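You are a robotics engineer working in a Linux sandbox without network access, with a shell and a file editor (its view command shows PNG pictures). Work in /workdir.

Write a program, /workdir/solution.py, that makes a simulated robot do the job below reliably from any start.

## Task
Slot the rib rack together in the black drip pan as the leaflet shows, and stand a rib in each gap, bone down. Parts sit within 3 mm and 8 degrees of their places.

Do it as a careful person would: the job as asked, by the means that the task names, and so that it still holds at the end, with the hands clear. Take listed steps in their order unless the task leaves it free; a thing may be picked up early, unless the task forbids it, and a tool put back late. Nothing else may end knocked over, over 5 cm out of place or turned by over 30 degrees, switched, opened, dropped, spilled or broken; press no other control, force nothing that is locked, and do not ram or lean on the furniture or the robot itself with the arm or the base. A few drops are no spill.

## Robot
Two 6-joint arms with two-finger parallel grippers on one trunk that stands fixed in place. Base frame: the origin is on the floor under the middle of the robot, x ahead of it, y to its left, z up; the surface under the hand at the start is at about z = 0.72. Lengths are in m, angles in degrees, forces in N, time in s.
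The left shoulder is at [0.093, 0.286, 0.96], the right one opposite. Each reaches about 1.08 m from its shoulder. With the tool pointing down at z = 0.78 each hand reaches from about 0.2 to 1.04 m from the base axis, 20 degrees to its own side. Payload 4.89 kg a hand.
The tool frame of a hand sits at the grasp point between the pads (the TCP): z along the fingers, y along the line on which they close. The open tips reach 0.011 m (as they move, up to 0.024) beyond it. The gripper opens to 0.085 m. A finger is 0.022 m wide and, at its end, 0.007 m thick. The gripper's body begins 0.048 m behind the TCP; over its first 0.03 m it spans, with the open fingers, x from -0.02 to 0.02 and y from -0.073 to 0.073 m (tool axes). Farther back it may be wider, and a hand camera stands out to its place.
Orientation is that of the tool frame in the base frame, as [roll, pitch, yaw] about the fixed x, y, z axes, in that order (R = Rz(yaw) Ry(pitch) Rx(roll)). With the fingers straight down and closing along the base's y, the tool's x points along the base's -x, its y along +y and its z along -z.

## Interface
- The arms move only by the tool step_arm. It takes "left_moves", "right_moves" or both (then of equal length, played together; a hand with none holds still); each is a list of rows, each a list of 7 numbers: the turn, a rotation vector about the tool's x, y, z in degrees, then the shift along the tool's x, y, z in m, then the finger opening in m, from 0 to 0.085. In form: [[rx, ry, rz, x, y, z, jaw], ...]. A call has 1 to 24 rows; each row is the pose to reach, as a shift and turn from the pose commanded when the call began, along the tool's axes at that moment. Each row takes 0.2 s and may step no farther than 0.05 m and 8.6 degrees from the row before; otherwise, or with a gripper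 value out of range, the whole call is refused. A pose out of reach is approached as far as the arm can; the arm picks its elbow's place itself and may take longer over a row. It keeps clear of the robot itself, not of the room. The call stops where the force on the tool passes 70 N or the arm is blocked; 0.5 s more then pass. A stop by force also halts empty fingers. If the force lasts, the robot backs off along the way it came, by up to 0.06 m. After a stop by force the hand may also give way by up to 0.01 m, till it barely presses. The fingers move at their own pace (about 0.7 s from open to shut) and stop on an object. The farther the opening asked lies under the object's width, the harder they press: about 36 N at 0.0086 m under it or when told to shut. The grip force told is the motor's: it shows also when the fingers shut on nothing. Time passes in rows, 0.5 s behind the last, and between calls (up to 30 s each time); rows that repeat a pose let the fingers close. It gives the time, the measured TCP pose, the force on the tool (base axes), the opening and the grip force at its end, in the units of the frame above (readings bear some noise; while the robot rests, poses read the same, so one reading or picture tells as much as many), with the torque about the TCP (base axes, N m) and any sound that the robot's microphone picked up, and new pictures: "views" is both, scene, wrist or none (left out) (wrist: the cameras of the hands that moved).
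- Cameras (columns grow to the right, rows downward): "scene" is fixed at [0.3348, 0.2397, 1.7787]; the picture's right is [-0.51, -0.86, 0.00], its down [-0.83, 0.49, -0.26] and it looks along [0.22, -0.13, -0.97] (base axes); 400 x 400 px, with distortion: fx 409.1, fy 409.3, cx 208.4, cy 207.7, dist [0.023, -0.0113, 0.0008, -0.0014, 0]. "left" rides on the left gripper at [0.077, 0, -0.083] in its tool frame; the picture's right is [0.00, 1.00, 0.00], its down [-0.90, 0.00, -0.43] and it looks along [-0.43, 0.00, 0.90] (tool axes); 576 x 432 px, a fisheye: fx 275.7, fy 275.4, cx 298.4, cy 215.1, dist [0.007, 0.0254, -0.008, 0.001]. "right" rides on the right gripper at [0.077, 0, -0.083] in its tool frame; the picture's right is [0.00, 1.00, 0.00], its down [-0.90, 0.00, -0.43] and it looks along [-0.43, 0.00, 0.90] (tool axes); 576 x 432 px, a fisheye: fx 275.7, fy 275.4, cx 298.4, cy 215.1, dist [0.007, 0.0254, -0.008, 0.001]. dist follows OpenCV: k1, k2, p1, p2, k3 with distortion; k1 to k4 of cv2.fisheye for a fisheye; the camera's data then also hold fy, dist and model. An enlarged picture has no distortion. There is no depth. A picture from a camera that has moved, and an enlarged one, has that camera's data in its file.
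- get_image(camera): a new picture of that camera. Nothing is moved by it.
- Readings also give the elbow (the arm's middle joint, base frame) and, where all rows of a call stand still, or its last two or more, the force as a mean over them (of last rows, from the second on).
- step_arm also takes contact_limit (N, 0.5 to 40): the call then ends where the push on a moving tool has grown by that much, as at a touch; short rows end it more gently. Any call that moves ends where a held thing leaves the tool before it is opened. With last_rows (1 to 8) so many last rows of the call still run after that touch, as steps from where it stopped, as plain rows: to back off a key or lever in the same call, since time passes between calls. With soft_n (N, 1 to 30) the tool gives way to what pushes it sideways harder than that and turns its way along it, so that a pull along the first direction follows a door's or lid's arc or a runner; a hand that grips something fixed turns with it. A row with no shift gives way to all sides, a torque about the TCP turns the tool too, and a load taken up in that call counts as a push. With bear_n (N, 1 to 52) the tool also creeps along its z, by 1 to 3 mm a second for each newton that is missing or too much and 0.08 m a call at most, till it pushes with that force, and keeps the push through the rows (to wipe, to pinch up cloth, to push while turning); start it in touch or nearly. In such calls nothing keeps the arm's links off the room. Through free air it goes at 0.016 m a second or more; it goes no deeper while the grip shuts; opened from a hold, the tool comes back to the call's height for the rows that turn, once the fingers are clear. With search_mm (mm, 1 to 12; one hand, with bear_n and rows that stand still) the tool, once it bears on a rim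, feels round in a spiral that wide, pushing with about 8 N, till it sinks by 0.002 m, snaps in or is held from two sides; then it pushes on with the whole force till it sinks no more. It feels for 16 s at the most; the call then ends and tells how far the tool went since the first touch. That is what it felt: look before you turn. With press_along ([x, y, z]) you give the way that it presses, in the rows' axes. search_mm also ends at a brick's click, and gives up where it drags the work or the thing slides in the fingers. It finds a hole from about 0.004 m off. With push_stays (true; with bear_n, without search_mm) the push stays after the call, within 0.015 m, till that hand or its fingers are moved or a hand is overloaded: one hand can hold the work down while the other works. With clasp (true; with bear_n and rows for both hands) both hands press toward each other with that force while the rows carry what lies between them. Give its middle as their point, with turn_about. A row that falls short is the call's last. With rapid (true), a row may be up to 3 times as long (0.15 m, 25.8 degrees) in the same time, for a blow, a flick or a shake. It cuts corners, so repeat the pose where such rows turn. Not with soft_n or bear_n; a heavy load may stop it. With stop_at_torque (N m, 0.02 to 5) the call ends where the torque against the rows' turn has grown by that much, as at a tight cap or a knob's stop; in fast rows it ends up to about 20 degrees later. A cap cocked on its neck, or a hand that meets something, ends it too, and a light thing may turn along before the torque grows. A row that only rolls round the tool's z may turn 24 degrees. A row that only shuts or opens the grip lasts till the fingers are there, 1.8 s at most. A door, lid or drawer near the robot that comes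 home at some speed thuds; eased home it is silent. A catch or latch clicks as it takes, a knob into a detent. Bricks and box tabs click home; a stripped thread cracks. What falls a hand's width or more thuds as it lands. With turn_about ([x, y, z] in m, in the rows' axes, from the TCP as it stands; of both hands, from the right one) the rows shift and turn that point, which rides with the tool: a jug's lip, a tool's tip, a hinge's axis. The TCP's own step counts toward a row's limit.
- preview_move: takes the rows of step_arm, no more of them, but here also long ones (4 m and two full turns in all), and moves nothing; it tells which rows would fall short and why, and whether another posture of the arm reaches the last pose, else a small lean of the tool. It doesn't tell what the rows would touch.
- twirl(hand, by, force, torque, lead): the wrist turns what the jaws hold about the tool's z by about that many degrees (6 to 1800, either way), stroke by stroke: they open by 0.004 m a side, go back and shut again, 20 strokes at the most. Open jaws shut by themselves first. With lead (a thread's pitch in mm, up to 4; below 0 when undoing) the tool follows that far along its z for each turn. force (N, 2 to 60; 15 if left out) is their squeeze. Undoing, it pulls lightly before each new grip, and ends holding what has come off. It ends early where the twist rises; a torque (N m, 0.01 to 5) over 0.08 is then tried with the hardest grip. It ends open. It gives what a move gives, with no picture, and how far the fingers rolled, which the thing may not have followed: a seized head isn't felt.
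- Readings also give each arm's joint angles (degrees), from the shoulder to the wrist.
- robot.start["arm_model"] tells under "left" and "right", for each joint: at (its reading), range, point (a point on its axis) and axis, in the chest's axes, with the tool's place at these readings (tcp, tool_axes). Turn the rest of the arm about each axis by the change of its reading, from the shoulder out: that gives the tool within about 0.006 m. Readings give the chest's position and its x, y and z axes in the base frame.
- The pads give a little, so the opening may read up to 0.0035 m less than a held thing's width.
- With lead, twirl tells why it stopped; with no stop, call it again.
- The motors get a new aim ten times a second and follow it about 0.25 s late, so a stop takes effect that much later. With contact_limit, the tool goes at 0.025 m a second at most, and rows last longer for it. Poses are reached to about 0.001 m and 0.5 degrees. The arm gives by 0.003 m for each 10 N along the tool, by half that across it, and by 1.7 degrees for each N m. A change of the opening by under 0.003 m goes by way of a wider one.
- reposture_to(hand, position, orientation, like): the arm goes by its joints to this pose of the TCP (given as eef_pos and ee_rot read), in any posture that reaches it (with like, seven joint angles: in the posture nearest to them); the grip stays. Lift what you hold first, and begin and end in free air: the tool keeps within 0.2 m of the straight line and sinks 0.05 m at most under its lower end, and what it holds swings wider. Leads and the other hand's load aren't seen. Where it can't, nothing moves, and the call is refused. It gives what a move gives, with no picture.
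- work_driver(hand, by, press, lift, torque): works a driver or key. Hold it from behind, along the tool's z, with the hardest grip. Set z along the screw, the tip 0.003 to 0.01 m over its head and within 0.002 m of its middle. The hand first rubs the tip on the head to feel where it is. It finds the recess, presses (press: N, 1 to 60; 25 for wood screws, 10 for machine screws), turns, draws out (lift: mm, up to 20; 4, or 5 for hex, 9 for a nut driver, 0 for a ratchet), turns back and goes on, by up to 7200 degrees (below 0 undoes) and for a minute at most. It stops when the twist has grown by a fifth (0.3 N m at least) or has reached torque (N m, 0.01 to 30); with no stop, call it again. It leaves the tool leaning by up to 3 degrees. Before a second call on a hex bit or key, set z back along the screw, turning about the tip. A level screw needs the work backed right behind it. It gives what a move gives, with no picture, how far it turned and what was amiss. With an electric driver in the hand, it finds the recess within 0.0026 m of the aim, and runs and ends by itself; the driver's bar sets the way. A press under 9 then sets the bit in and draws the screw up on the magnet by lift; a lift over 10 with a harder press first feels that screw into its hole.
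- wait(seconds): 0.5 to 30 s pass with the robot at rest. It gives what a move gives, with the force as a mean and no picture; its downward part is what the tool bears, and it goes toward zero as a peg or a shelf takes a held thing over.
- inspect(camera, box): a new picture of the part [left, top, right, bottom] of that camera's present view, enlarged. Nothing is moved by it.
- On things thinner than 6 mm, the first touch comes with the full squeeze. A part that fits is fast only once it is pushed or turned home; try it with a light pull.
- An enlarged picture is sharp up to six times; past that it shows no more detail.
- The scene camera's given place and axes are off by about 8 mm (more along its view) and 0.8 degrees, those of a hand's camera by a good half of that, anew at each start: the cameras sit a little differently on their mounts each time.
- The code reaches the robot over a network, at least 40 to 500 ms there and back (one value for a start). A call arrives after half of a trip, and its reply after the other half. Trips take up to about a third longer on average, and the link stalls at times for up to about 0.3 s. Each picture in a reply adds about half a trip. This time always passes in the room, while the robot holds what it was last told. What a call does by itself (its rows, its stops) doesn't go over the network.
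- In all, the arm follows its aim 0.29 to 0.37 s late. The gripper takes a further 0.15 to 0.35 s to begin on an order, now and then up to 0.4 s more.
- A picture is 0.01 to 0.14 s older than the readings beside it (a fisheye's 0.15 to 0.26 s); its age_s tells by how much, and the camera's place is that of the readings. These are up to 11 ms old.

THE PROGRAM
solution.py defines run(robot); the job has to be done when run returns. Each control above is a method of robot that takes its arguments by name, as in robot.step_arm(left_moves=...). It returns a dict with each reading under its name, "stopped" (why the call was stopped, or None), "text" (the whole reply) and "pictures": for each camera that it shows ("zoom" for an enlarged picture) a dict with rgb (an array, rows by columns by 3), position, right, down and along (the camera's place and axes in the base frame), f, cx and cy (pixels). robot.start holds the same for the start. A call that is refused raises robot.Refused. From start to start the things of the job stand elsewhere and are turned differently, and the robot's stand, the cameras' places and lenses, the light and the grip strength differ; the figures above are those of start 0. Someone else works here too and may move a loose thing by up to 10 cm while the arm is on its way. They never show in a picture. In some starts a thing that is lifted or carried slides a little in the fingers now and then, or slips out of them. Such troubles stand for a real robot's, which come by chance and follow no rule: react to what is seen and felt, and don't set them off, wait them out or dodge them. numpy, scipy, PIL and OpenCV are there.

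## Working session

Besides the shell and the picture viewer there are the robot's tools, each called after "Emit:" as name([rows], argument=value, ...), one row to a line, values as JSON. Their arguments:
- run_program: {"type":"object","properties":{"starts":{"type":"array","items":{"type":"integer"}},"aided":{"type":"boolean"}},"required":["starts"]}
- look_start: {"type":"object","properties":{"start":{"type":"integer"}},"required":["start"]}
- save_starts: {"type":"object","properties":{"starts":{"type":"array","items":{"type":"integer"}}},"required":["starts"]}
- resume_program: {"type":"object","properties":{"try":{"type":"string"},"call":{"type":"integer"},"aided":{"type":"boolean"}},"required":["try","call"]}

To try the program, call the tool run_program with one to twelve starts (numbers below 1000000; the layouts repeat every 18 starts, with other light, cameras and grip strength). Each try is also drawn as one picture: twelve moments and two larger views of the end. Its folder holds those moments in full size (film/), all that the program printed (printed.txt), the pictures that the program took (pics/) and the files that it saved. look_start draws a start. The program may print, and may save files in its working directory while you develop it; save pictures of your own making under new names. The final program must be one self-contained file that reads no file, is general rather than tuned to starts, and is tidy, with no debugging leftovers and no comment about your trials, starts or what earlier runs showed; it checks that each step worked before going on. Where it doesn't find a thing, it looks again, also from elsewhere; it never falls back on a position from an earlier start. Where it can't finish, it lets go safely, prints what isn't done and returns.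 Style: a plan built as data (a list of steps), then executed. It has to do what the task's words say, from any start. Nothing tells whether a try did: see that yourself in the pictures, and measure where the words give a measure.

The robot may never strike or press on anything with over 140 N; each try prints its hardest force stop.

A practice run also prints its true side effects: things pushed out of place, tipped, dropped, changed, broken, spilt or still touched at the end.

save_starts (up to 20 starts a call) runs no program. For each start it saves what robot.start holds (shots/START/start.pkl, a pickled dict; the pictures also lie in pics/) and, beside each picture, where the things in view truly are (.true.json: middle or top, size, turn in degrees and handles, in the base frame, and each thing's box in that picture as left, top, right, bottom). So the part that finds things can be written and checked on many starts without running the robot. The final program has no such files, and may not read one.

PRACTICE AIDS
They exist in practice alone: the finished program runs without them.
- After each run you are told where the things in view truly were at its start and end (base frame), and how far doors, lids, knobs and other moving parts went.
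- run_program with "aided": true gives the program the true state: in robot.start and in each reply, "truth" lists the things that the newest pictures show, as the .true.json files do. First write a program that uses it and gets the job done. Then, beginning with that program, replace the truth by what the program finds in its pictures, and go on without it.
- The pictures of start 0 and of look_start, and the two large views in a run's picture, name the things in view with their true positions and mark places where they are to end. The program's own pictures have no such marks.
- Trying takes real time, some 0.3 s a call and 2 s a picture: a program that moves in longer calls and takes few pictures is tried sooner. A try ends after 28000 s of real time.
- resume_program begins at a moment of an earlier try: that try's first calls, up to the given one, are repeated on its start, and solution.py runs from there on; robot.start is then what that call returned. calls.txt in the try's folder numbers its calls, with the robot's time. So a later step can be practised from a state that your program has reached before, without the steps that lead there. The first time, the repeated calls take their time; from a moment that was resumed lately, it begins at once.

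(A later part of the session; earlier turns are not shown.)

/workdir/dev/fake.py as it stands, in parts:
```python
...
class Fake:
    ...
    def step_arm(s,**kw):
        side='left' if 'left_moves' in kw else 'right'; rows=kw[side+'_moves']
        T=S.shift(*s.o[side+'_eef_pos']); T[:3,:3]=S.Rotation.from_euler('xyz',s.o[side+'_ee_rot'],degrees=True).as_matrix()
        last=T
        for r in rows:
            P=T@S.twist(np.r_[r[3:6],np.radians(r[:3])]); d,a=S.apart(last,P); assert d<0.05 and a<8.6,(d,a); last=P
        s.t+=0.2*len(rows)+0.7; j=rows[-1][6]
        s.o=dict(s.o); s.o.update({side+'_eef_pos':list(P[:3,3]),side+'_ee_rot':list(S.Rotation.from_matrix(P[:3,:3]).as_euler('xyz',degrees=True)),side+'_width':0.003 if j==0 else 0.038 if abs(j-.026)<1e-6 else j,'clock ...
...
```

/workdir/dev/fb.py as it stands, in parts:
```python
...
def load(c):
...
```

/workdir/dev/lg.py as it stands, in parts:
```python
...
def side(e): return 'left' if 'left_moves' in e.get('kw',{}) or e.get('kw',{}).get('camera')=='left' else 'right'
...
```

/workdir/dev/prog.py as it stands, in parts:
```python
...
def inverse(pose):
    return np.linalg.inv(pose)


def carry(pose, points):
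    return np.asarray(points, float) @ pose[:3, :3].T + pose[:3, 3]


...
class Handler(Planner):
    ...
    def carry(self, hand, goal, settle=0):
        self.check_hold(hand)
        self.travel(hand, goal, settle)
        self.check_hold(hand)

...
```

```bash
cd /workdir/dev; export OMP_NUM_THREADS=1 OPENBLAS_NUM_THREADS=1; cat > t.py <<'EOF'
from lg import *
from prog import *
import os
np.set_printoptions(suppress=True,precision=1,linewidth=220)
for d in sorted(glob.glob('/workdir/runs/'+sys.argv[1])):
    log=pickle.load(open(d+'/log.pkl','rb')); pan=None; out=[]; stack=[]
    for e in log:
        if 'note' not in e:
            stack=e['stack']; last=e; continue
        n=e['note']
        if n[0] in('check_pan','locate_pan') and not isinstance(n[1],str): pan=n[1]
        if n[0]=='lower' and 'gap' in n[1]: out.append(f"[{n[1][-1]} miss {n[3][0]*1000:.1f},{n[3][1]*1000:.1f}]")
        if n[0]=='confirm' and n[1]=='rib' and 'check_rib' in stack:
            p=carry(inverse(pan),n[3][:3,3]); k=int(np.argmin(np.abs(p[1]-np.array([0.0825,0.0275,-0.0275,-0.0825])))); y=p[1]-[0.0825,0.0275,-0.0275,-0.0825][k]
            out.append(f"{'I' if 'bring_rib' not in stack else 'c'}{k+1}({p[0]*1000:.1f},{y*1000:.1f})")
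    print(os.path.basename(d)[-3:],*out)
EOF
python3 t.py '029_*'; python3 t.py '026_*'
```

```text
207 [1 miss 1.4,-0.7] c1(-1.1,0.6) [2 miss -0.5,1.0] c2(-0.3,-1.1) [3 miss 0.0,0.1] c3(0.2,-0.6) [4 miss -0.1,-0.3] c4(1.0,-1.6) I1(-1.1,1.0) I2(-0.5,-0.8) I3(0.2,-0.8) I4(0.9,-1.3)
208 [1 miss -0.6,-0.3] c1(-0.0,1.7) [2 miss -0.3,0.3] c2(-0.6,1.1) [3 miss 0.5,0.5] c3(-0.2,0.4) [4 miss -0.2,0.4] c4(-3.8,0.2) [4 miss 0.2,0.4] c4(-1.7,0.1) I1(-0.3,2.2) I2(-0.7,2.2) I3(-0.3,2.3) I4(-1.9,0.2) [1 miss -0.6,-0.1] c1(-0.2,1.0) [2 miss 0.0,0.1] c2(0.3,0.9) I1(-0.0,1.3) I2(0.3,1.1) I3(-0.3,1.1) I4(-1.5,0.2)
210 [1 miss -0.3,0.2] c1(-1.7,0.4) [2 miss 1.1,-0.2] c2(-0.1,0.1) [3 miss -0.8,-0.5] c3(-0.1,-1.0) [4 miss 0.4,-0.3] c4(0.6,-1.3) I1(-1.7,0.7) I2(-0.6,0.3) I3(-0.1,-0.6) I4(0.7,-1.4)
213 [1 miss -0.2,0.1] c1(-1.1,0.8) [2 miss -0.1,-0.6] c2(-0.4,-0.3) [3 miss -0.6,-0.7] c3(-0.2,-0.1) [4 miss 1.2,0.3] c4(-0.3,-0.5) I1(-1.2,1.1) I2(-0.7,-0.2) I3(-0.5,0.2) I4(-0.1,-0.3)
214 [1 miss -0.2,-0.6] c1(0.4,1.2) [2 miss 0.8,0.1] c2(0.2,0.7) [3 miss 0.6,-0.5] c3(-0.0,-0.8) [4 miss 0.2,-0.5] c4(-0.3,-1.6) I1(0.4,1.7) I2(0.2,1.1) I3(0.0,-0.7) I4(-0.3,-2.1)
215 [1 miss 0.5,-0.2] c1(-0.6,2.0) [2 miss -0.5,0.7] c2(-1.5,1.8) [2 miss -0.2,-0.8] c2(0.4,1.2) [3 miss -0.5,0.2] c3(-0.5,0.8) [4 miss -0.1,-0.1] c4(2.0,0.1) I1(-0.7,2.2) I2(0.1,1.7) I3(-0.9,0.8) I4(1.8,0.1) [1 miss 0.6,-0.1] c1(1.1,4.1) [1 miss -0.2,-0.4] c1(-0.1,0.7) I1(-0.2,0.7) I2(0.0,1.1) I3(-1.0,1.0) I4(1.8,0.4)
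216 [1 miss 0.7,-0.9] c1(0.0,1.3) [2 miss -0.9,-0.1] c2(-0.1,-0.3) [3 miss -0.7,-0.9] c3(0.0,-0.9) [4 miss -0.4,0.9] c4(-0.5,1.5) I1(0.2,1.9) I2(-0.1,2.4) I3(-0.4,-0.6) I4(-0.7,1.8) [2 miss -0.1,-0.0] c2(0.1,-0.5) I1(-0.4,1.9) I2(0.2,-0.5) I3(0.1,-0.6) I4(-0.2,1.7)
217 [1 miss 0.6,0.2] c1(-0.5,0.8) [2 miss 0.2,0.4] c2(-0.3,1.3) [3 miss -0.1,0.0] c3(-1.8,0.6) [4 miss 0.8,-0.6] c4(-1.9,-0.3) I1(-0.7,1.1) I2(-0.3,2.5) I3(-1.8,0.7) I4(-1.8,-0.3) [2 miss -0.0,0.2] c2(0.0,0.9) I1(-0.5,2.0) I2(0.1,1.0) I3(-2.0,-0.0) I4(-2.1,-0.2)
218 [1 miss 0.3,0.2] c1(-0.6,0.6) [2 miss -0.5,-0.5] c2(-0.7,-0.0) [3 miss 0.0,-0.1] c3(-0.1,-0.2) [4 miss -0.7,-0.2] c4(-0.8,-0.7) I1(-0.2,2.2) I2(-1.0,0.3) I3(-0.5,0.9) I4(-0.9,-0.6) [1 miss 0.3,0.8] c1(0.1,0.6) I1(0.3,0.4) I2(-0.6,-1.4) I3(-0.4,0.7) I4(-1.0,-0.7)
225 [1 miss 0.3,0.3] c1(0.4,0.9) [2 miss -0.7,0.1] c2(-0.1,-1.2) [3 miss 0.5,-0.1] c3(0.6,-0.7) [4 miss 0.3,0.1] c4(-0.3,-1.2) I1(-0.1,1.2) I2(-0.8,0.2) I3(0.6,-0.7) I4(-0.0,-1.4)
227 [1 miss -0.4,-0.0] c1(-0.8,1.8) [2 miss -0.5,-0.3] c2(-0.7,0.8) [3 miss 0.4,-0.3] c3(0.4,0.0) [4 miss 0.8,0.0] c4(0.6,-0.3) I1(-0.8,2.1) I2(-1.0,0.8) I3(0.5,1.1) I4(0.2,-0.3) [1 miss -0.2,-0.2] c1(0.1,1.3) I1(0.1,1.2) I2(-1.0,0.9) I3(0.5,0.8) I4(0.9,-0.1)
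243 [1 miss 0.0,0.5] c1(-0.2,2.1) [2 miss 0.4,0.6] c2(-0.5,1.2) [3 miss 0.9,0.2] c3(-0.2,0.5) [4 miss 1.0,0.8] c4(-0.8,-1.1) I1(-0.3,2.3) I2(-0.4,1.5) I3(-0.3,0.6) I4(-0.9,-1.1) [1 miss 0.1,0.2] c1(0.4,1.6) I1(0.3,1.6) I2(-0.6,1.6) I3(-0.5,0.3) I4(-0.9,-1.4)
148 [1 miss -0.1,-0.3] c1(0.1,1.3) [2 miss -0.5,0.2] c2(0.1,1.6) [3 miss -0.4,0.1] c3(-0.8,0.4) [4 miss 1.1,-0.2] c4(0.7,-0.3) I1(0.6,4.2) I2(0.2,2.3) I3(-1.0,0.5) I4(0.1,-0.4) [1 miss 0.7,0.2] c1(-0.3,1.7) [2 miss -0.6,0.8] c2(0.5,0.6) I1(-0.1,1.4) I2(0.2,0.6) I3(-0.5,0.4) I4(0.2,-0.2)
153 [1 miss 0.4,0.7] c1(0.1,1.8) [3 miss 0.5,-0.0] c3(-1.0,0.8) [4 miss -0.3,-1.1] c4(-0.0,0.0) I1(-0.2,2.0) I2(-0.1,0.5) I3(-1.2,1.1) I4(-1.0,1.1)
175
176
182
184
185 [1 miss 0.6,-0.4] c1(-1.7,1.0) [2 miss 1.0,0.5] c2(-0.2,0.3) [3 miss 0.4,0.9] c3(-1.0,-1.2) [4 miss -1.0,0.2] c4(0.7,-2.3) I1(-1.3,2.5) I2(0.6,0.0) I3(-1.0,-0.8) I4(-0.1,-2.8) [1 miss 0.1,-0.0] c1(-0.3,1.5) [4 miss -0.2,-0.0] c4(-2.1,-1.5) [4 miss -0.4,-1.0] c4(-0.7,-1.2) I1(-0.5,1.4) I2(0.0,0.0) I3(-1.7,-0.3) I4(-0.7,-1.0)
186 [1 miss 0.2,-0.1] c1(-0.9,1.3) [2 miss 0.2,-0.8] c2(-1.2,0.1) [3 miss -0.9,-0.3] c3(-1.1,-0.3) [4 miss -0.4,0.5] c4(-0.1,-0.3) I1(-1.3,1.4) I2(-0.9,0.3) I3(-1.4,0.2) I4(-0.3,-0.3)
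187 [1 miss 0.4,-0.0] c1(-0.7,0.8) [2 miss -0.3,0.1] c2(-1.0,-0.2) [3 miss 0.0,0.4] c3(0.6,-0.5)
188 [1 miss 0.4,-0.0] c1(0.0,0.9) [2 miss 0.2,-0.3] c2(0.2,-0.3) [3 miss -0.4,-0.1] c3(-0.3,-0.1) [4 miss 0.4,-0.6] c4(-1.1,-1.0) I1(0.2,0.9) I2(0.7,-0.2) I3(-0.2,-0.0) I4(-1.4,-0.9)
```

```bash
cd /workdir/dev; export OMP_NUM_THREADS=1 OPENBLAS_NUM_THREADS=1; cat > t2.py <<'EOF'
from lg import *
import os
from collections import Counter
C=Counter()
for pat in sys.argv[1:]:
 for d in sorted(glob.glob('/workdir/runs/'+pat)):
    log=pickle.load(open(d+'/log.pkl','rb')); known=[]; out=[]
    for e in log:
        if 'note' in e or 'left_eef_pos' not in e: continue
        s=side(e); p=np.array(e[s+'_eef_pos'])
        st=[x for x in e['stack'] if x not in('play','move','g','call','_slipping','run')][:2]
        R=[np.array(t['centre']) for t in e['truth'] if 'rib' in t['name'] and abs(t['centre'][2]-0.786)<0.0015]
        for r in R:
            m=[k for k in known if np.linalg.norm(k-r)<0.02]
            if not m: known.append(r); continue
            dd=(r-m[0])*1000; m[0][:]=r
            if np.abs(dd[:2]).max()>0.5:
                own=abs(p[1]-r[1])<0.02
                if not own: out.append(f"{e['call']}:{'/'.join(st)}:{dd[0]:.0f},{dd[1]:.0f}(gap {abs(p[1]-m[0][1]+dd[1]/1000)*1000:.1f} w{e[s+'_width']*1000:.1f} z{p[2]:.3f} rot{e[s+'_ee_rot']})")
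                C[own,tuple(st)]+=1
    print(os.path.basename(d)[-3:],*out,sep='\n   ')
for k,v in C.items(): print(k,v)
EOF
python3 t2.py '029_*' '026_start148' '026_start185'
```

```text
207
208
   318:set_jaw/let_go:0,1(gap 56.0 w41.6 z0.818 rot[-180.0, -0.5, 180.0])
   337:set_jaw/let_go:0,1(gap 55.1 w41.6 z0.820 rot[179.7, 26.8, 180.0])
   356:set_jaw/let_go:0,1(gap 56.2 w41.5 z0.818 rot[180.0, -1.1, -180.0])
   395:shove/rearrange:1,0(gap 54.1 w0.1 z0.808 rot[-179.9, -0.1, 90.3])
   395:shove/rearrange:1,0(gap 111.9 w0.1 z0.808 rot[-179.9, -0.1, 90.3])
   395:shove/rearrange:2,0(gap 54.9 w0.1 z0.808 rot[-179.9, -0.1, 90.3])
   396:shove/rearrange:-1,0(gap 53.8 w0.1 z0.897 rot[180.0, -0.1, 90.3])
   396:shove/rearrange:-1,0(gap 112.2 w0.1 z0.897 rot[180.0, -0.1, 90.3])
   396:shove/rearrange:-2,0(gap 55.2 w0.1 z0.897 rot[180.0, -0.1, 90.3])
   418:set_jaw/let_go:0,-1(gap 53.7 w41.8 z0.818 rot[-179.7, 0.2, 179.7])
210
   395:centre/bring_rib:-1,0(gap 55.4 w37.8 z0.818 rot[180.0, 0.3, -178.7])
   396:set_jaw/let_go:1,0(gap 55.4 w41.7 z0.818 rot[180.0, 0.3, -178.7])
213
214
   297:set_jaw/let_go:1,0(gap 56.1 w41.5 z0.819 rot[179.8, -0.2, 179.9])
   315:lower/bring_rib:-1,0(gap 112.7 w37.9 z0.819 rot[-179.9, 0.2, 179.7])
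   317:set_jaw/let_go:1,0(gap 112.4 w41.5 z0.819 rot[-179.9, 0.3, 179.6])
215
216
   317:set_jaw/let_go:0,2(gap 56.0 w41.9 z0.817 rot[-179.8, 0.9, -179.8])
217
   338:set_jaw/let_go:0,1(gap 55.9 w41.5 z0.818 rot[-179.9, -1.1, 179.6])
   357:centre/bring_rib:-1,0(gap 166.7 w37.7 z0.821 rot[-179.7, 14.3, 179.9])
   358:set_jaw/let_go:1,0(gap 166.6 w41.6 z0.821 rot[-179.7, 14.3, 179.9])
   387:set_jaw/let_go:0,1(gap 55.4 w41.5 z0.819 rot[-180.0, -0.1, 180.0])
   387:set_jaw/let_go:0,-1(gap 55.6 w41.5 z0.819 rot[-180.0, -0.1, 180.0])
218
   350:set_jaw/let_go:0,1(gap 55.9 w41.4 z0.818 rot[179.9, 0.0, 179.8])
   389:set_jaw/let_go:0,1(gap 55.6 w41.7 z0.820 rot[180.0, 15.0, 179.6])
   420:set_jaw/let_go:0,-1(gap 55.4 w41.6 z0.818 rot[179.9, -0.1, 179.9])
225
   324:set_jaw/let_go:0,1(gap 54.3 w41.8 z0.819 rot[179.9, 1.2, 180.0])
227
   310:set_jaw/let_go:0,1(gap 55.0 w41.5 z0.821 rot[-179.9, 15.3, -179.3])
243
   252:centre/bring_rib:-1,0(gap 55.7 w38.1 z0.818 rot[-179.9, 0.1, -180.0])
   253:set_jaw/let_go:1,0(gap 55.7 w41.3 z0.818 rot[-179.9, 0.0, -179.9])
   293:centre/bring_rib:-1,0(gap 112.0 w38.4 z0.815 rot[179.9, 0.0, -179.6])
   293:centre/bring_rib:-1,0(gap 168.0 w38.4 z0.815 rot[179.9, 0.0, -179.6])
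   293:centre/bring_rib:-1,0(gap 56.0 w38.4 z0.815 rot[179.9, 0.0, -179.6])
   294:set_jaw/let_go:1,0(gap 112.4 w41.6 z0.816 rot[-180.0, 0.0, -179.6])
   294:set_jaw/let_go:1,0(gap 168.4 w41.6 z0.816 rot[-180.0, 0.0, -179.6])
   294:set_jaw/let_go:1,0(gap 56.4 w41.6 z0.816 rot[-180.0, 0.0, -179.6])
148
   276:set_jaw/let_go:0,2(gap 55.6 w41.8 z0.816 rot[-179.9, -0.8, 179.8])
   361:centre/bring_rib:-1,0(gap 166.7 w38.1 z0.819 rot[180.0, 0.3, 179.9])
   361:centre/bring_rib:-1,0(gap 54.7 w38.1 z0.819 rot[180.0, 0.3, 179.9])
   362:set_jaw/let_go:1,0(gap 166.5 w41.6 z0.819 rot[180.0, 0.2, 179.9])
   362:set_jaw/let_go:1,0(gap 54.5 w41.6 z0.819 rot[180.0, 0.2, 179.9])
185
   331:set_jaw/let_go:0,2(gap 55.4 w41.7 z0.817 rot[-179.9, -0.7, 180.0])
   444:centre/bring_rib:1,0(gap 167.8 w38.5 z0.823 rot[179.9, 0.0, 179.8])
   444:centre/bring_rib:1,0(gap 54.8 w38.5 z0.823 rot[179.9, 0.0, 179.8])
   444:centre/bring_rib:1,0(gap 109.8 w38.5 z0.823 rot[179.9, 0.0, 179.8])
   445:set_jaw/let_go:-1,0(gap 168.0 w42.1 z0.823 rot[-180.0, 0.0, 179.7])
   445:set_jaw/let_go:-1,0(gap 55.0 w42.1 z0.823 rot[-180.0, 0.0, 179.7])
   445:set_jaw/let_go:-1,0(gap 110.0 w42.1 z0.823 rot[-180.0, 0.0, 179.7])
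(np.True_, ('centre', 'bring_rib')) 39
(np.True_, ('set_jaw', 'let_go')) 15
(np.True_, ('lower', 'bring_rib')) 19
(np.False_, ('set_jaw', 'let_go')) 28
(np.True_, ('set_jaw', 'close_on')) 13
(np.False_, ('shove', 'rearrange')) 6
(np.False_, ('centre', 'bring_rib')) 11
(np.False_, ('lower', 'bring_rib')) 1
(np.True_, ('close_on', 'take')) 1
```

```bash
cd /workdir/dev; python3 lg.py 029_start216 310 320 rib | cut -c1-260; cat > rel.py <<'EOF'
import numpy as np
def run(robot):
    def ribs(r): return sorted([round(t['centre'][1]*1000) for t in r['truth'] if 'rib' in t['name'] and abs(t['centre'][2]-0.786)<0.003])
    def rows(js,y=0.0): return robot.step_arm(right_moves=[[0,0,0,0,y,0,j] for j in js])
    def show(n,r): print(n,r['clock'],r['right_eef_pos'],r['right_width'],r['right_grasp_force'],r['right_force'],ribs(r),[l for l in r['text'].split('\n') if 'wider' in l or 'open' in l][:2])
    r=rows([0.026]); show('start',r)
    for name,calls in (('staged',[[0.0345],[0.0415]]),('ramp',[[0.030,0.0335,0.037,0.0405]]),('staged3',[[0.033],[0.0365],[0.040]]),('small',[[0.0395]]),('plain',[[0.0415]]),('plain',[[0.0415]])):
        R=ribs(r); me=r['right_eef_pos'][1]*1000; nb=min(y for y in R if y>me+30)
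        r=rows([0.026]*2,(nb-54.5-me)/1000); show(' moved',r)
        for js in calls: r=rows(js); show(name,r)
        r=rows([0.026]); show(' shut',r)
EOF
cp rel.py ../solution.py
```

```text
  !! 57 114.3 ['bear_down', 'work_in', 'insert'] [] stopped in row 2 (left hand): it sank and bears again, or is held from two sides; the comm
  !! 90 181.8 ['bear_down', 'work_in', 'insert'] [] stopped in row 2 (left hand): it sank and bears again, or is held from two sides; the comm
  !! 179 365.0 ['bear_down', 'work_in', 'insert'] [] stopped in row 2 (left hand): it sank and bears again, or is held from two sides; the comm
310 592.6 r go travel [0.7088, 0.0118, 0.8941] [-179.8, 0.1, -179.9] w 0.038 F [-0.3, -0.1, -1.8]  (0.71, 0.069, 0.786, 180.0, 0) (0.708, 0.012, 0.863, -180.0, 0) (0.711, 0.126, 0.786, -180.0, 0) (0.6, -0.238, 0.75, -92.0, 0)
311 pic r look lower 
311 593 check_pan [0.7108 0.0405 0.732 ]
312 593.8 r go travel [0.7098, 0.0111, 0.8923] [179.9, 0.5, 179.6] w 0.038 F [0.3, 0.0, -2.6]  (0.709, 0.011, 0.861, 180.0, 0)
313 594.7 r go travel [0.7103, 0.0126, 0.8694] [179.9, 0.5, 179.6] w 0.038 F [-0.1, -0.1, -2.3]  (0.71, 0.013, 0.838, 180.0, 0)
314 598.1 r lower bring_rib [0.7126, 0.0132, 0.82] [179.9, 0.5, 179.6] w 0.038 F [0.1, 0.8, -2.4]  (0.712, 0.013, 0.789, 180.0, 0)
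315 600.0 r lower bring_rib [0.7108, 0.0118, 0.8174] [-179.7, 0.7, -179.9] w 0.038 F [-0.1, 0.6, -1.4] STOP (0.71, 0.012, 0.786, -180.0, 1)
315 600 lower a rib in gap 3 [0.7115 0.0127 0.8167] [-0.0007 -0.0009  0.0007]
316 601.2 r centre bring_rib [0.7113, 0.013, 0.8173] [-179.6, 0.6, -179.8] w 0.038 F [0.2, -0.4, 0.1]  (0.71, 0.013, 0.786, -180.0, 1)
317 603.0 r set_jaw let_go [0.7111, 0.013, 0.8173] [-179.8, 0.9, -179.8] w 0.0419 F [0.1, 0.3, 0.4]  (0.71, 0.071, 0.786, -180.0, 0) (0.71, 0.013, 0.786, -179.0, 0)
318 604.6 r let_go bring_rib [0.711, 0.0121, 0.8542] [-179.8, 0.9, -179.8] w 0.0419 F [0.0, 0.2, -0.9]  
319 606.7 r go travel [0.7097, 0.0122, 0.892] [179.9, 0.0, 179.8] w 0.0846 F [-0.6, -0.5, 0.4]  
320 pic r look check_rib 
320 607 check_pan [0.7107 0.0405 0.732 ]
320 607 confirm rib 0.0009 [0.7106 0.0121 0.786 ]
```

Emit:
resume_program(try="029_start216", call=316, aided=true)

```text
start 216: the program ran to its end; ended at 634 s after 22 calls; force stops 0; side effects: rr rib2 is still touched; picture: runs/030_start216/film.png
truly, at the start (base frame, m): long slotted rail middle [0.68, 0.251, 0.746], turned 2.0 degrees; long slotted rail middle [0.678, 0.286, 0.746], turned 2.0 degrees; divider plate middle [0.601, 0.318, 0.76], turned 2.0 degrees; divider plate middle [0.753, 0.324, 0.76], turned 2.0 degrees; divider plate middle [0.6, 0.353, 0.76], turned 2.0 degrees; divider plate middle [0.752, 0.359, 0.76], turned 2.0 degrees; divider plate middle [0.598, 0.388, 0.76], turned 2.0 degrees; rubbed beef rib middle [0.6, -0.238, 0.75], turned -92.0 degrees; rubbed beef rib middle [0.67, -0.243, 0.75], turned -97.0 degrees; rubbed beef rib middle [0.74, -0.248, 0.75], turned -93.0 degrees; rubbed beef rib middle [0.809, -0.253, 0.75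], turned -96.0 degrees; grooved plate stand middle [0.677, 0.321, 0.73], turned -88.0 degrees; black drip pan middle [0.71, 0.043, 0.732], turned -90.0 degrees; white rib tray middle [0.705, -0.245, 0.727], turned -94.0 degrees; glaze cup middle [0.63, -0.396, 0.735], turned -90.0 degrees; slaw cup middle [0.75, -0.396, 0.735], turned -90.0 degrees
truly, at the end (base frame, m): long slotted rail middle [0.745, 0.041, 0.742], turned 90.0 degrees; long slotted rail middle [0.675, 0.041, 0.742], turned 90.0 degrees; divider plate middle [0.71, -0.069, 0.762], turned 0.0 degrees; divider plate middle [0.71, -0.015, 0.762], turned 0.0 degrees; divider plate middle [0.71, 0.041, 0.762], turned 0.0 degrees; divider plate middle [0.71, 0.151, 0.762], turned 0.0 degrees; divider plate middle [0.71, 0.096, 0.762], turned 0.0 degrees; rubbed beef rib middle [0.6, -0.238, 0.75], turned -92.0 degrees; rubbed beef rib middle [0.711, 0.126, 0.786], turned -180.0 degrees; rubbed beef rib middle [0.712, 0.021, 0.786], turned 180.0 degrees; rubbed beef rib middle [0.711, 0.076, 0.786], turned 180.0 degrees; black drip pan middle [0.71, 0.041, 0.732], turned -90.0 degrees; white rib tray middle [0.705, -0.245, 0.727], turned -94.0 degrees; rib rack leaflet middle [1.013, 0.118, 0.853], turned -108.0 degrees; grooved plate stand middle [0.676, 0.325, 0.73], turned -88.0 degrees; slaw cup middle [0.75, -0.396, 0.735], turned -90.0 degrees
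truly, parts that move: brown takeaway box lid flap turns from 90 (shut) to 0 (open) degrees: 0 at the start, 0 to 0 on the way, 0 at the end; brown takeaway box left lid wing turns from 90 (shut) to 0 (open) degrees: 0 at the start, 0 to 0 on the way, 0 at the end; brown takeaway box left back ear turns from 90 (shut) to 0 (open) degrees: 0 at the start, 0 to 0 on the way, 0 at the end; brown takeaway box lid turns from 90 (shut) to 0 (open) degrees: 0 at the start, 0 to 0 on the way, 0 at the end
start 602.2 [0.7114, 0.013, 0.8175] 0.0381 33.4 [-0.5, -0.6, 0.2] [13, 69, 126] []
 moved 603.4 [0.7107, 0.0138, 0.8173] 0.0381 34.0 [0.7, -0.6, 0.5] [14, 69, 126] []
staged 605.0 [0.7106, 0.0137, 0.8172] 0.0381 14.4 [-0.5, 0.3, 0.2] [14, 69, 126] []
staged 606.6 [0.7107, 0.0136, 0.8164] 0.0417 0.0 [-0.3, 0.1, 1.0] [14, 70, 126] []
 shut 608.2 [0.7107, 0.0137, 0.8168] 0.0378 34.0 [0.3, -0.4, 0.9] [14, 70, 126] []
 moved 609.4 [0.711, 0.0157, 0.8168] 0.0378 34.3 [-0.5, -0.7, 0.0] [16, 70, 126] []
ramp 612.2 [0.7111, 0.0158, 0.8169] 0.0407 0.0 [-0.3, -0.3, -0.1] [16, 74, 126] []
 shut 613.6 [0.7111, 0.0157, 0.8169] 0.0383 33.6 [0.3, 0.4, 0.4] [16, 74, 126] []
 moved 614.8 [0.7114, 0.019, 0.8168] 0.0383 34.4 [0.1, -0.8, -0.5] [19, 74, 126] []
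staged3 616.4 [0.7114, 0.019, 0.8168] 0.0383 20.6 [-0.7, -0.4, 0.1] [19, 74, 126] []
staged3 618.0 [0.7114, 0.019, 0.8168] 0.0383 7.3 [-0.3, 0.1, 0.2] [19, 74, 126] []
staged3 619.7 [0.711, 0.0195, 0.817] 0.0399 0.1 [0.8, 0.0, -0.7] [19, 76, 126] []
 shut 621.0 [0.7111, 0.0195, 0.8171] 0.0379 33.5 [-1.5, -0.1, 0.6] [20, 76, 126] []
 moved 622.2 [0.7116, 0.0208, 0.8174] 0.0379 33.7 [0.0, -1.0, 1.0] [21, 76, 126] []
small 623.9 [0.7111, 0.0212, 0.8178] 0.0398 0.0 [-0.4, -0.4, -0.9] [21, 76, 126] []
 shut 625.3 [0.7112, 0.0211, 0.8179] 0.0381 33.8 [-0.1, 0.0, -0.3] [21, 76, 126] []
 moved 626.4 [0.7112, 0.0211, 0.8179] 0.0381 33.6 [-0.3, -0.8, 0.3] [21, 76, 126] []
plain 628.0 [0.7104, 0.0221, 0.8168] 0.0414 0.1 [-0.6, 0.7, 0.0] [21, 76, 126] []
 shut 629.6 [0.7104, 0.0217, 0.817] 0.038 34.0 [-0.4, -2.7, 0.8] [21, 76, 126] []
 moved 630.8 [0.7114, 0.0216, 0.817] 0.038 33.8 [-1.3, -2.0, 0.2] [21, 76, 126] []
plain 632.1 [0.7116, 0.0222, 0.818] 0.0415 0.0 [0.5, 0.8, -0.6] [21, 76, 126] []
 shut 633.7 [0.7117, 0.0218, 0.818] 0.038 34.0 [-0.3, -2.2, 0.3] [21, 76, 126] []
```

```bash
cd /workdir/dev; cat > rel.py <<'EOF'
import numpy as np
def run(robot):
    def ribs(r): return sorted([round(t['centre'][1]*1000) for t in r['truth'] if 'rib' in t['name'] and abs(t['centre'][2]-0.786)<0.003])
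    def rows(js,y=0.0): return robot.step_arm(right_moves=[[0,0,0,0,y,0,j] for j in js])
    def show(n,r): print(n,r['clock'],r['right_eef_pos'],r['right_width'],r['right_grasp_force'],r['right_force'],ribs(r))
    for goal in (0.040,0.0415,0.043):
        for n in (1,1,2,3):
            a=robot.step_arm(left_moves=[[0,0,0,0,0,0,0.02]]); a=robot.step_arm(left_moves=[[0,0,0,0,0,0,0.038]])
            r=robot.step_arm(left_moves=[[0,0,0,0,0,-0.0005*(k+1),goal] for k in range(n)])
            print('free',goal,n,a['left_width'],round(r['clock']-a['clock'],1),r['left_width'],end=' | ')
        print()
    r=rows([0.026]); show('start',r)
    r=rows([0.043]); show('43',r); print(r['text'][-400:])
    r=rows([0.0465]); show('46.5',r)
    r=rows([0.050]); show('50',r)
    for k in range(3):
        r=robot.step_arm(right_moves=[[0,0,0,0,0.0005*(i+1),0,0.05] for i in range(3)]); show('side',r)
EOF
cp rel.py ../solution.py
```

```text
(no output)
```

Emit:
resume_program(try="029_start216", call=316, aided=true)

```text
start 216: the program ran to its end; ended at 665 s after 43 calls; force stops 0; side effects: rr rib3 is still touched; picture: runs/031_start216/film.png
truly, at the start (base frame, m): long slotted rail middle [0.68, 0.251, 0.746], turned 2.0 degrees; long slotted rail middle [0.678, 0.286, 0.746], turned 2.0 degrees; divider plate middle [0.601, 0.318, 0.76], turned 2.0 degrees; divider plate middle [0.753, 0.324, 0.76], turned 2.0 degrees; divider plate middle [0.6, 0.353, 0.76], turned 2.0 degrees; divider plate middle [0.752, 0.359, 0.76], turned 2.0 degrees; divider plate middle [0.598, 0.388, 0.76], turned 2.0 degrees; rubbed beef rib middle [0.6, -0.238, 0.75], turned -92.0 degrees; rubbed beef rib middle [0.67, -0.243, 0.75], turned -97.0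 degrees; rubbed beef rib middle [0.74, -0.248, 0.75], turned -93.0 degrees; rubbed beef rib middle [0.809, -0.253, 0.75], turned -96.0 degrees; grooved plate stand middle [0.677, 0.321, 0.73], turned -88.0 degrees; black drip pan middle [0.71, 0.043, 0.732], turned -90.0 degrees; white rib tray middle [0.705, -0.245, 0.727], turned -94.0 degrees; glaze cup middle [0.63, -0.396, 0.735], turned -90.0 degrees; slaw cup middle [0.75, -0.396, 0.735], turned -90.0 degrees
truly, at the end (base frame, m): long slotted rail middle [0.745, 0.041, 0.742], turned 90.0 degrees; long slotted rail middle [0.675, 0.041, 0.742], turned 90.0 degrees; divider plate middle [0.71, -0.069, 0.762], turned 0.0 degrees; divider plate middle [0.71, -0.015, 0.762], turned 0.0 degrees; divider plate middle [0.71, 0.04, 0.762], turned 0.0 degrees; divider plate middle [0.71, 0.151, 0.762], turned 0.0 degrees; divider plate middle [0.71, 0.095, 0.762], turned 0.0 degrees; rubbed beef rib middle [0.6, -0.238, 0.75], turned -92.0 degrees; rubbed beef rib middle [0.711, 0.126, 0.786], turned -180.0 degrees; rubbed beef rib middle [0.71, 0.013, 0.786], turned -180.0 degrees; rubbed beef rib middle [0.71, 0.074, 0.786], turned -180.0 degrees; black drip pan middle [0.71, 0.041, 0.732], turned -90.0 degrees; white rib tray middle [0.705, -0.245, 0.727], turned -94.0 degrees; rib rack leaflet middle [1.013, 0.118, 0.853], turned -108.0 degrees; grooved plate stand middle [0.676, 0.325, 0.73], turned -88.0 degrees; slaw cup middle [0.75, -0.396, 0.735], turned -90.0 degrees
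free 0.04 1 0.038 1.6 0.0401 | free 0.04 1 0.038 1.7 0.04 | free 0.04 2 0.0379 1.8 0.0403 | free 0.04 3 0.0381 2.0 0.0401 | 
free 0.0415 1 0.0382 1.6 0.0412 | free 0.0415 1 0.0378 1.6 0.0411 | free 0.0415 2 0.0381 1.9 0.041 | free 0.0415 3 0.0382 1.4 0.0421 | 
free 0.043 1 0.0378 1.4 0.0432 | free 0.043 1 0.038 1.4 0.0432 | free 0.043 2 0.038 1.6 0.0434 | free 0.043 3 0.038 1.5 0.0434 | 
start 656.0 [0.7114, 0.0131, 0.8174] 0.0381 33.6 [-1.1, 0.1, -0.7] [13, 69, 126]
43 657.4 [0.7112, 0.013, 0.8175] 0.0436 0.1 [0.2, 0.2, 0.5] [13, 70, 126]
0.2, 0.2, 0.5]
right_mean force: [-0.05, -0.21, 0.23]
right_torque: [0.01, 0.02, -0.02]
right_width: 0.0436
right_grasp_force: 0.1
right_joint angles: [23.9, 48.9, 0.0, 68.7, 118.3, 90.5, 23.8]
right_elbow: [0.3486, -0.2846, 1.2388]
right joints allow a turn about the tool's z of: [150.0, -190.0]
chest position: [0.0, -0.0001, 0.9601]
chest axes: [[1.0, 0.0, 0.0], [0.0, 1.0, 0.0], [0.0, 0.0, 1.0]]
46.5 659.0 [0.7112, 0.013, 0.8175] 0.0461 0.0 [-0.5, 0.9, 0.9] [13, 70, 126]
50 660.6 [0.7113, 0.013, 0.8175] 0.0501 0.0 [-0.7, 0.1, -0.5] [13, 70, 126]
side 662.0 [0.7112, 0.0147, 0.8186] 0.0501 0.2 [-0.3, -1.4, 0.4] [13, 71, 126]
side 663.4 [0.7094, 0.0176, 0.8185] 0.0501 0.0 [0.0, -1.4, 1.0] [13, 74, 126]
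side 664.8 [0.7106, 0.0182, 0.8182] 0.0501 0.1 [-0.3, -0.6, 0.2] [13, 74, 126]
```

```bash
cd /workdir/dev; cat > rel.py <<'EOF'
import numpy as np
def run(robot):
    def ribs(r): return sorted([round(t['centre'][1]*1000) for t in r['truth'] if 'rib' in t['name'] and abs(t['centre'][2]-0.786)<0.003])
    def rows(js,y=0.0): return robot.step_arm(right_moves=[[0,0,0,0,y,0,j] for j in js])
    r=rows([0.026])
    for goal in (0.043,0.043,0.0425,0.0425,0.042,0.042,0.0415,0.0415):
        R=ribs(r); me=r['right_eef_pos'][1]*1000; nb=min(y for y in R if y>me+30)
        a=rows([0.026]*2,(nb-54.0-me)/1000)
        r=rows([goal]); print(goal,round(r['clock']-a['clock'],1),a['right_eef_pos'][1],r['right_eef_pos'][1],a['right_width'],r['right_width'],ribs(a),ribs(r))
        r=rows([0.026])
    for d in (0.003,0.0034,0.0038,0.0042,0.0046):
        out=[]
        for n in range(4):
            a=robot.step_arm(left_moves=[[0,0,0,0,0,0,0.02]]); a=robot.step_arm(left_moves=[[0,0,0,0,0,0,0.038]])
            r=robot.step_arm(left_moves=[[0,0,0,0,0,-0.0005,0.038+d]])
            out.append(round(r['clock']-a['clock'],1))
        print(d,out)
EOF
cp rel.py ../solution.py
```

```text
(no output)
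```

Emit:
resume_program(try="029_start216", call=316, aided=true)

```text
start 216: the program ran to its end; ended at 724 s after 85 calls; force stops 0; side effects: rr rib2 is still touched; picture: runs/032_start216/film.png
truly, at the start (base frame, m): long slotted rail middle [0.68, 0.251, 0.746], turned 2.0 degrees; long slotted rail middle [0.678, 0.286, 0.746], turned 2.0 degrees; divider plate middle [0.601, 0.318, 0.76], turned 2.0 degrees; divider plate middle [0.753, 0.324, 0.76], turned 2.0 degrees; divider plate middle [0.6, 0.353, 0.76], turned 2.0 degrees; divider plate middle [0.752, 0.359, 0.76], turned 2.0 degrees; divider plate middle [0.598, 0.388, 0.76], turned 2.0 degrees; rubbed beef rib middle [0.6, -0.238, 0.75], turned -92.0 degrees; rubbed beef rib middle [0.67, -0.243, 0.75], turned -97.0 degrees; rubbed beef rib middle [0.74, -0.248, 0.75], turned -93.0 degrees; rubbed beef rib middle [0.809, -0.253, 0.75], turned -96.0 degrees; grooved plate stand middle [0.677, 0.321, 0.73], turned -88.0 degrees; black drip pan middle [0.71, 0.043, 0.732], turned -90.0 degrees; white rib tray middle [0.705, -0.245, 0.727], turned -94.0 degrees; glaze cup middle [0.63, -0.396, 0.735], turned -90.0 degrees; slaw cup middle [0.75, -0.396, 0.735], turned -90.0 degrees
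truly, at the end (base frame, m): long slotted rail middle [0.745, 0.041, 0.742], turned 90.0 degrees; long slotted rail middle [0.675, 0.041, 0.742], turned 90.0 degrees; divider plate middle [0.71, -0.069, 0.762], turned 0.0 degrees; divider plate middle [0.71, -0.014, 0.762], turned 0.0 degrees; divider plate middle [0.71, 0.042, 0.762], turned 0.0 degrees; divider plate middle [0.71, 0.151, 0.762], turned 0.0 degrees; divider plate middle [0.71, 0.097, 0.762], turned 0.0 degrees; rubbed beef rib middle [0.6, -0.238, 0.75], turned -92.0 degrees; rubbed beef rib middle [0.711, 0.126, 0.786], turned -180.0 degrees; rubbed beef rib middle [0.71, 0.022, 0.786], turned -180.0 degrees; rubbed beef rib middle [0.711, 0.076, 0.786], turned -180.0 degrees; black drip pan middle [0.71, 0.041, 0.732], turned -90.0 degrees; white rib tray middle [0.705, -0.245, 0.727], turned -94.0 degrees; rib rack leaflet middle [1.013, 0.118, 0.853], turned -108.0 degrees; grooved plate stand middle [0.676, 0.325, 0.73], turned -88.0 degrees; slaw cup middle [0.75, -0.396, 0.735], turned -90.0 degrees
0.043 1.8 0.0146 0.015 0.0381 0.0435 [14, 69, 126] [15, 73, 126]
0.043 1.4 0.0189 0.019 0.0381 0.0436 [19, 73, 126] [19, 73, 126]
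0.0425 1.4 0.019 0.019 0.0379 0.0425 [19, 73, 126] [19, 73, 126]
0.0425 1.9 0.019 0.019 0.0379 0.0423 [19, 73, 126] [19, 76, 126]
0.042 1.9 0.0211 0.0219 0.038 0.0423 [21, 76, 126] [21, 76, 126]
0.042 2.0 0.0215 0.0221 0.0379 0.0426 [21, 76, 126] [21, 76, 126]
0.0415 2.4 0.0219 0.0219 0.0382 0.0417 [22, 76, 126] [21, 76, 126]
0.0415 1.8 0.0218 0.0217 0.0379 0.0417 [21, 76, 126] [21, 76, 126]
0.003 [1.6, 1.6, 1.6, 1.7]
0.0034 [1.7, 1.6, 1.6, 1.6]
0.0038 [1.2, 1.3, 1.1, 1.4]
0.0042 [1.4, 1.4, 1.4, 1.2]
0.0046 [1.4, 1.4, 1.2, 1.3]
```

```bash
cd /workdir/dev; cat > rel.py <<'EOF'
import numpy as np
def run(robot):
    def ribs(r): return sorted([round(t['centre'][1]*1000) for t in r['truth'] if 'rib' in t['name'] and abs(t['centre'][2]-0.786)<0.003])[:2]
    def go(r,y,z,j,n=3):
        p=r['right_eef_pos']; dy,dz=y-p[1],p[2]-z; dx=p[0]-0.711
        return robot.step_arm(right_moves=[[0,0,0,dx*k/n,dy*k/n,dz*k/n,j] for k in [*range(1,n+1),n]])
    def jaw(*js): return robot.step_arm(right_moves=[[0,0,0,0,0,0,j] for j in js])
    r=jaw(0.026); k=0
    for goal in (0.043,0.044,0.045,'two'):
        out=[]
        for n in range(8):
            R=ribs(r); a=go(r,(R[1]-55 if k==0 else R[0]+55)/1000,0.8178,0.026,1)
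            if goal=='two': a=jaw(0.0345); r=jaw(0.043)
            else: r=jaw(goal)
            out.append(f"{r['clock']-a['clock']:.1f}s w{r['right_width']*1000:.1f} gap{ribs(a)[1]-ribs(a)[0]} push{abs(ribs(r)[1-k]-ribs(a)[1-k])}")
            j=0.043 if goal=='two' else goal; R=ribs(r); r=go(r,r['right_eef_pos'][1],0.85,j); k=1-k
            r=go(r,R[k]/1000,0.85,j); r=go(r,R[k]/1000,0.8178,j); r=jaw(0.026)
        print(goal,*out,ribs(r),sep=' | ')
EOF
cp rel.py ../solution.py
```

```text
(no output)
```

Emit:
resume_program(try="029_start216", call=316, aided=true)

```text
start 216: the program ran to its end; ended at 906 s after 201 calls; force stops 0; side effects: rr rib2 is still touched; picture: runs/033_start216/film.png
truly, at the start (base frame, m): long slotted rail middle [0.68, 0.251, 0.746], turned 2.0 degrees; long slotted rail middle [0.678, 0.286, 0.746], turned 2.0 degrees; divider plate middle [0.601, 0.318, 0.76], turned 2.0 degrees; divider plate middle [0.753, 0.324, 0.76], turned 2.0 degrees; divider plate middle [0.6, 0.353, 0.76], turned 2.0 degrees; divider plate middle [0.752, 0.359, 0.76], turned 2.0 degrees; divider plate middle [0.598, 0.388, 0.76], turned 2.0 degrees; rubbed beef rib middle [0.6, -0.238, 0.75], turned -92.0 degrees; rubbed beef rib middle [0.67, -0.243, 0.75], turned -97.0 degrees; rubbed beef rib middle [0.74, -0.248, 0.75], turned -93.0 degrees; rubbed beef rib middle [0.809, -0.253, 0.75], turned -96.0 degrees; grooved plate stand middle [0.677, 0.321, 0.73], turned -88.0 degrees; black drip pan middle [0.71, 0.043, 0.732], turned -90.0 degrees; white rib tray middle [0.705, -0.245, 0.727], turned -94.0 degrees; glaze cup middle [0.63, -0.396, 0.735], turned -90.0 degrees; slaw cup middle [0.75, -0.396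, 0.735], turned -90.0 degrees
truly, at the end (base frame, m): long slotted rail middle [0.745, 0.041, 0.742], turned 90.0 degrees; long slotted rail middle [0.675, 0.041, 0.742], turned 90.0 degrees; divider plate middle [0.71, -0.069, 0.762], turned 0.0 degrees; divider plate middle [0.71, -0.015, 0.762], turned 0.0 degrees; divider plate middle [0.71, 0.04, 0.762], turned 0.0 degrees; divider plate middle [0.71, 0.151, 0.762], turned 0.0 degrees; divider plate middle [0.71, 0.096, 0.762], turned 0.0 degrees; rubbed beef rib middle [0.6, -0.238, 0.75], turned -92.0 degrees; rubbed beef rib middle [0.711, 0.127, 0.786], turned -180.0 degrees; rubbed beef rib middle [0.703, 0.013, 0.786], turned -180.0 degrees; rubbed beef rib middle [0.709, 0.068, 0.786], turned -180.0 degrees; black drip pan middle [0.71, 0.041, 0.732], turned -90.0 degrees; white rib tray middle [0.705, -0.245, 0.727], turned -94.0 degrees; rib rack leaflet middle [1.013, 0.118, 0.853], turned -108.0 degrees; grooved plate stand middle [0.676, 0.325, 0.73], turned -88.0 degrees; slaw cup middle [0.75, -0.396, 0.735], turned -90.0 degrees
0.043 | 1.8s w43.7 gap55 push2 | 1.4s w43.6 gap55 push0 | 1.8s w43.4 gap55 push0 | 1.4s w43.6 gap55 push3 | 1.4s w43.6 gap55 push0 | 1.6s w43.9 gap56 push2 | 1.3s w43.3 gap55 push0 | 2.3s w43.3 gap54 push0 | [13, 68]
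0.044 | 1.3s w44.3 gap55 push0 | 1.4s w44.3 gap55 push0 | 1.6s w44.3 gap55 push2 | 1.6s w44.1 gap55 push1 | 1.3s w44.3 gap55 push0 | 2.2s w44.3 gap54 push3 | 1.4s w44.5 gap56 push3 | 1.4s w44.4 gap55 push0 | [11, 67]
0.045 | 1.7s w45.5 gap56 push1 | 1.8s w45.7 gap56 push0 | 1.4s w45.7 gap55 push3 | 2.8s w45.6 gap55 push1 | 1.5s w45.4 gap55 push2 | 1.3s w45.8 gap56 push0 | 2.3s w45.5 gap55 push0 | 1.3s w45.7 gap55 push0 | [13, 68]
two | 1.4s w42.5 gap55 push0 | 1.8s w42.7 gap56 push1 | 1.4s w42.7 gap56 push0 | 1.8s w43.0 gap56 push2 | 1.4s w42.5 gap55 push0 | 1.8s w42.7 gap55 push2 | 1.4s w42.9 gap55 push0 | 1.3s w43.0 gap55 push0 | [13, 68]
```

```bash
cd /workdir/dev; cat > rel.py <<'EOF'
import numpy as np
def run(robot):
    def ribs(r): return sorted([round(t['centre'][1]*1000) for t in r['truth'] if 'rib' in t['name'] and abs(t['centre'][2]-0.786)<0.003])[:2]
    def go(r,y,z,j,n=3):
        p=r['right_eef_pos']; dy,dz=y-p[1],p[2]-z; dx=p[0]-0.711
        return robot.step_arm(right_moves=[[0,0,0,dx*k/n,dy*k/n,dz*k/n,j] for k in [*range(1,n+1),n]])
    def jaw(*js): return robot.step_arm(right_moves=[[0,0,0,0,0,0,j] for j in js])
    r=jaw(0.026); k=0
    for name in ('39','two39','mov43','mov39'):
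        out=[]
        for n in range(8):
            R=ribs(r); a=go(r,(R[1]-55 if k==0 else R[0]+55)/1000,0.8178,0.026,1); j=int(name[-2:])/1000
            if name=='two39': a=jaw(0.0345)
            if name[:3]=='mov': r=robot.step_arm(right_moves=[[0,0,0.2*(i%2),0,0,0.0002*(i%2),j] for i in range(1,5)])
            else: r=jaw(j)
            t=r['clock']-a['clock']; w=r['right_width']
            r=go(r,r['right_eef_pos'][1],0.85,j)
            out.append(f"{t:.1f}s w{w*1000:.1f} g{ribs(a)[1]-ribs(a)[0]} p{abs(ribs(r)[1-k]-ribs(a)[1-k])} o{abs(ribs(r)[k]-ribs(a)[k])}")
            j=0.043; R=ribs(r); k=1-k
            r=go(r,R[k]/1000,0.85,j); r=go(r,R[k]/1000,0.8178,j); r=jaw(0.026)
        print(name,*out,ribs(r),sep=' | ')
EOF
cp rel.py ../solution.py
```

```text
(no output)
```

Emit:
resume_program(try="029_start216", call=316, aided=true)

```text
start 216: the program ran to its end; ended at 905 s after 201 calls; force stops 0; side effects: rr rib2 is still touched; picture: runs/034_start216/film.png
truly, at the start (base frame, m): long slotted rail middle [0.68, 0.251, 0.746], turned 2.0 degrees; long slotted rail middle [0.678, 0.286, 0.746], turned 2.0 degrees; divider plate middle [0.601, 0.318, 0.76], turned 2.0 degrees; divider plate middle [0.753, 0.324, 0.76], turned 2.0 degrees; divider plate middle [0.6, 0.353, 0.76], turned 2.0 degrees; divider plate middle [0.752, 0.359, 0.76], turned 2.0 degrees; divider plate middle [0.598, 0.388, 0.76], turned 2.0 degrees; rubbed beef rib middle [0.6, -0.238, 0.75], turned -92.0 degrees; rubbed beef rib middle [0.67, -0.243, 0.75], turned -97.0 degrees; rubbed beef rib middle [0.74, -0.248, 0.75], turned -93.0 degrees; rubbed beef rib middle [0.809, -0.253, 0.75], turned -96.0 degrees; grooved plate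 stand middle [0.677, 0.321, 0.73], turned -88.0 degrees; black drip pan middle [0.71, 0.043, 0.732], turned -90.0 degrees; white rib tray middle [0.705, -0.245, 0.727], turned -94.0 degrees; glaze cup middle [0.63, -0.396, 0.735], turned -90.0 degrees; slaw cup middle [0.75, -0.396, 0.735], turned -90.0 degrees
truly, at the end (base frame, m): long slotted rail middle [0.745, 0.041, 0.742], turned 90.0 degrees; long slotted rail middle [0.675, 0.041, 0.742], turned 90.0 degrees; divider plate middle [0.71, -0.069, 0.762], turned 0.0 degrees; divider plate middle [0.71, -0.015, 0.762], turned 0.0 degrees; divider plate middle [0.71, 0.041, 0.762], turned 0.0 degrees; divider plate middle [0.71, 0.151, 0.762], turned 0.0 degrees; divider plate middle [0.71, 0.096, 0.762], turned 0.0 degrees; rubbed beef rib middle [0.6, -0.238, 0.75], turned -92.0 degrees; rubbed beef rib middle [0.711, 0.127, 0.786], turned -180.0 degrees; rubbed beef rib middle [0.702, 0.009, 0.786], turned -180.0 degrees; rubbed beef rib middle [0.703, 0.065, 0.786], turned -180.0 degrees; black drip pan middle [0.71, 0.041, 0.732], turned -90.0 degrees; white rib tray middle [0.705, -0.245, 0.727], turned -94.0 degrees; rib rack leaflet middle [1.013, 0.118, 0.853], turned -108.0 degrees; grooved plate stand middle [0.676, 0.325, 0.73], turned -88.0 degrees; slaw cup middle [0.75, -0.396, 0.735], turned -90.0 degrees
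39 | 1.6s w38.9 g55 p2 o0 | 1.7s w39.3 g56 p2 o1 | 2.1s w39.0 g56 p1 o0 | 1.7s w39.3 g56 p1 o1 | 1.7s w39.4 g54 p3 o0 | 1.7s w38.8 g55 p2 o0 | 1.7s w39.3 g55 p2 o0 | 1.6s w38.6 g54 p4 o0 | [9, 68]
two39 | 1.6s w39.3 g55 p2 o0 | 1.7s w39.2 g55 p2 o0 | 2.2s w39.2 g55 p1 o0 | 1.6s w39.5 g54 p2 o0 | 1.7s w39.7 g55 p1 o0 | 1.6s w39.1 g54 p3 o0 | 1.7s w38.7 g55 p3 o0 | 1.6s w39.2 g55 p1 o0 | [9, 66]
mov43 | 1.5s w43.4 g55 p2 o0 | 1.6s w43.4 g55 p0 o0 | 1.6s w43.6 g55 p0 o0 | 1.6s w43.5 g55 p0 o0 | 1.5s w43.6 g54 p0 o1 | 1.5s w43.7 g55 p0 o0 | 1.6s w43.6 g55 p0 o0 | 1.6s w43.5 g55 p0 o0 | [11, 67]
mov39 | 1.6s w39.5 g55 p4 o0 | 1.5s w38.6 g55 p2 o0 | 1.6s w38.9 g56 p3 o0 | 2.3s w39.0 g55 p2 o0 | 1.6s w39.8 g55 p2 o0 | 2.7s w38.8 g56 p3 o1 | 2.2s w38.9 g57 p2 o1 | 1.6s w39.2 g55 p2 o0 | [9, 65]
```

```bash
cd /workdir; cp dev/good_028.txt solution.py; ls runs | tail -5
```

```text
030_start216
031_start216
032_start216
033_start216
034_start216
```

```bash
cd /workdir/dev; cat > rel.py <<'EOF'
import numpy as np
def run(robot):
    def ribs(r): return sorted([round(t['centre'][1]*1000) for t in r['truth'] if 'rib' in t['name'] and abs(t['centre'][2]-0.786)<0.003])[:2]
    def go(r,y,z,j,n=3):
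        p=r['right_eef_pos']; dy,dz=y-p[1],p[2]-z; dx=p[0]-0.711
        return robot.step_arm(right_moves=[[0,0,0,dx*k/n,dy*k/n,dz*k/n,j] for k in [*range(1,n+1),n]])
    def jaw(*js): return robot.step_arm(right_moves=[[0,0,0,0,0,0,j] for j in js])
    r=jaw(0.026); k=0
    for name in ('mov43','one43','still43','mov43'):
        out=[]
        for n in range(12):
            R=ribs(r); a=go(r,(R[1]-55 if k==0 else R[0]+55)/1000,0.8178,0.026,1); j=int(name[-2:])/1000
            if name[:3]=='mov': r=robot.step_arm(right_moves=[[0,0,0.2*(i%2),0,0,0.0002*(i%2),j] for i in range(1,5)])
            elif name[:3]=='one': r=robot.step_arm(right_moves=[[0,0,0,0,0,0.0003,j]])
            else: r=jaw(j,j,j,j)
            t=r['clock']-a['clock']; w=r['right_width']
            r=go(r,r['right_eef_pos'][1],0.85,j)
            out.append(f"{t:.1f}s w{w*1000:.1f} g{ribs(a)[1]-ribs(a)[0]} p{abs(ribs(r)[1-k]-ribs(a)[1-k])}")
            j=0.043; R=ribs(r); k=1-k
            r=go(r,R[k]/1000,0.85,j); r=go(r,R[k]/1000,0.8178,j); r=jaw(0.026)
        print(name,*out,ribs(r),sep='|')
EOF
cp rel.py ../solution.py
```

```text
(no output)
```

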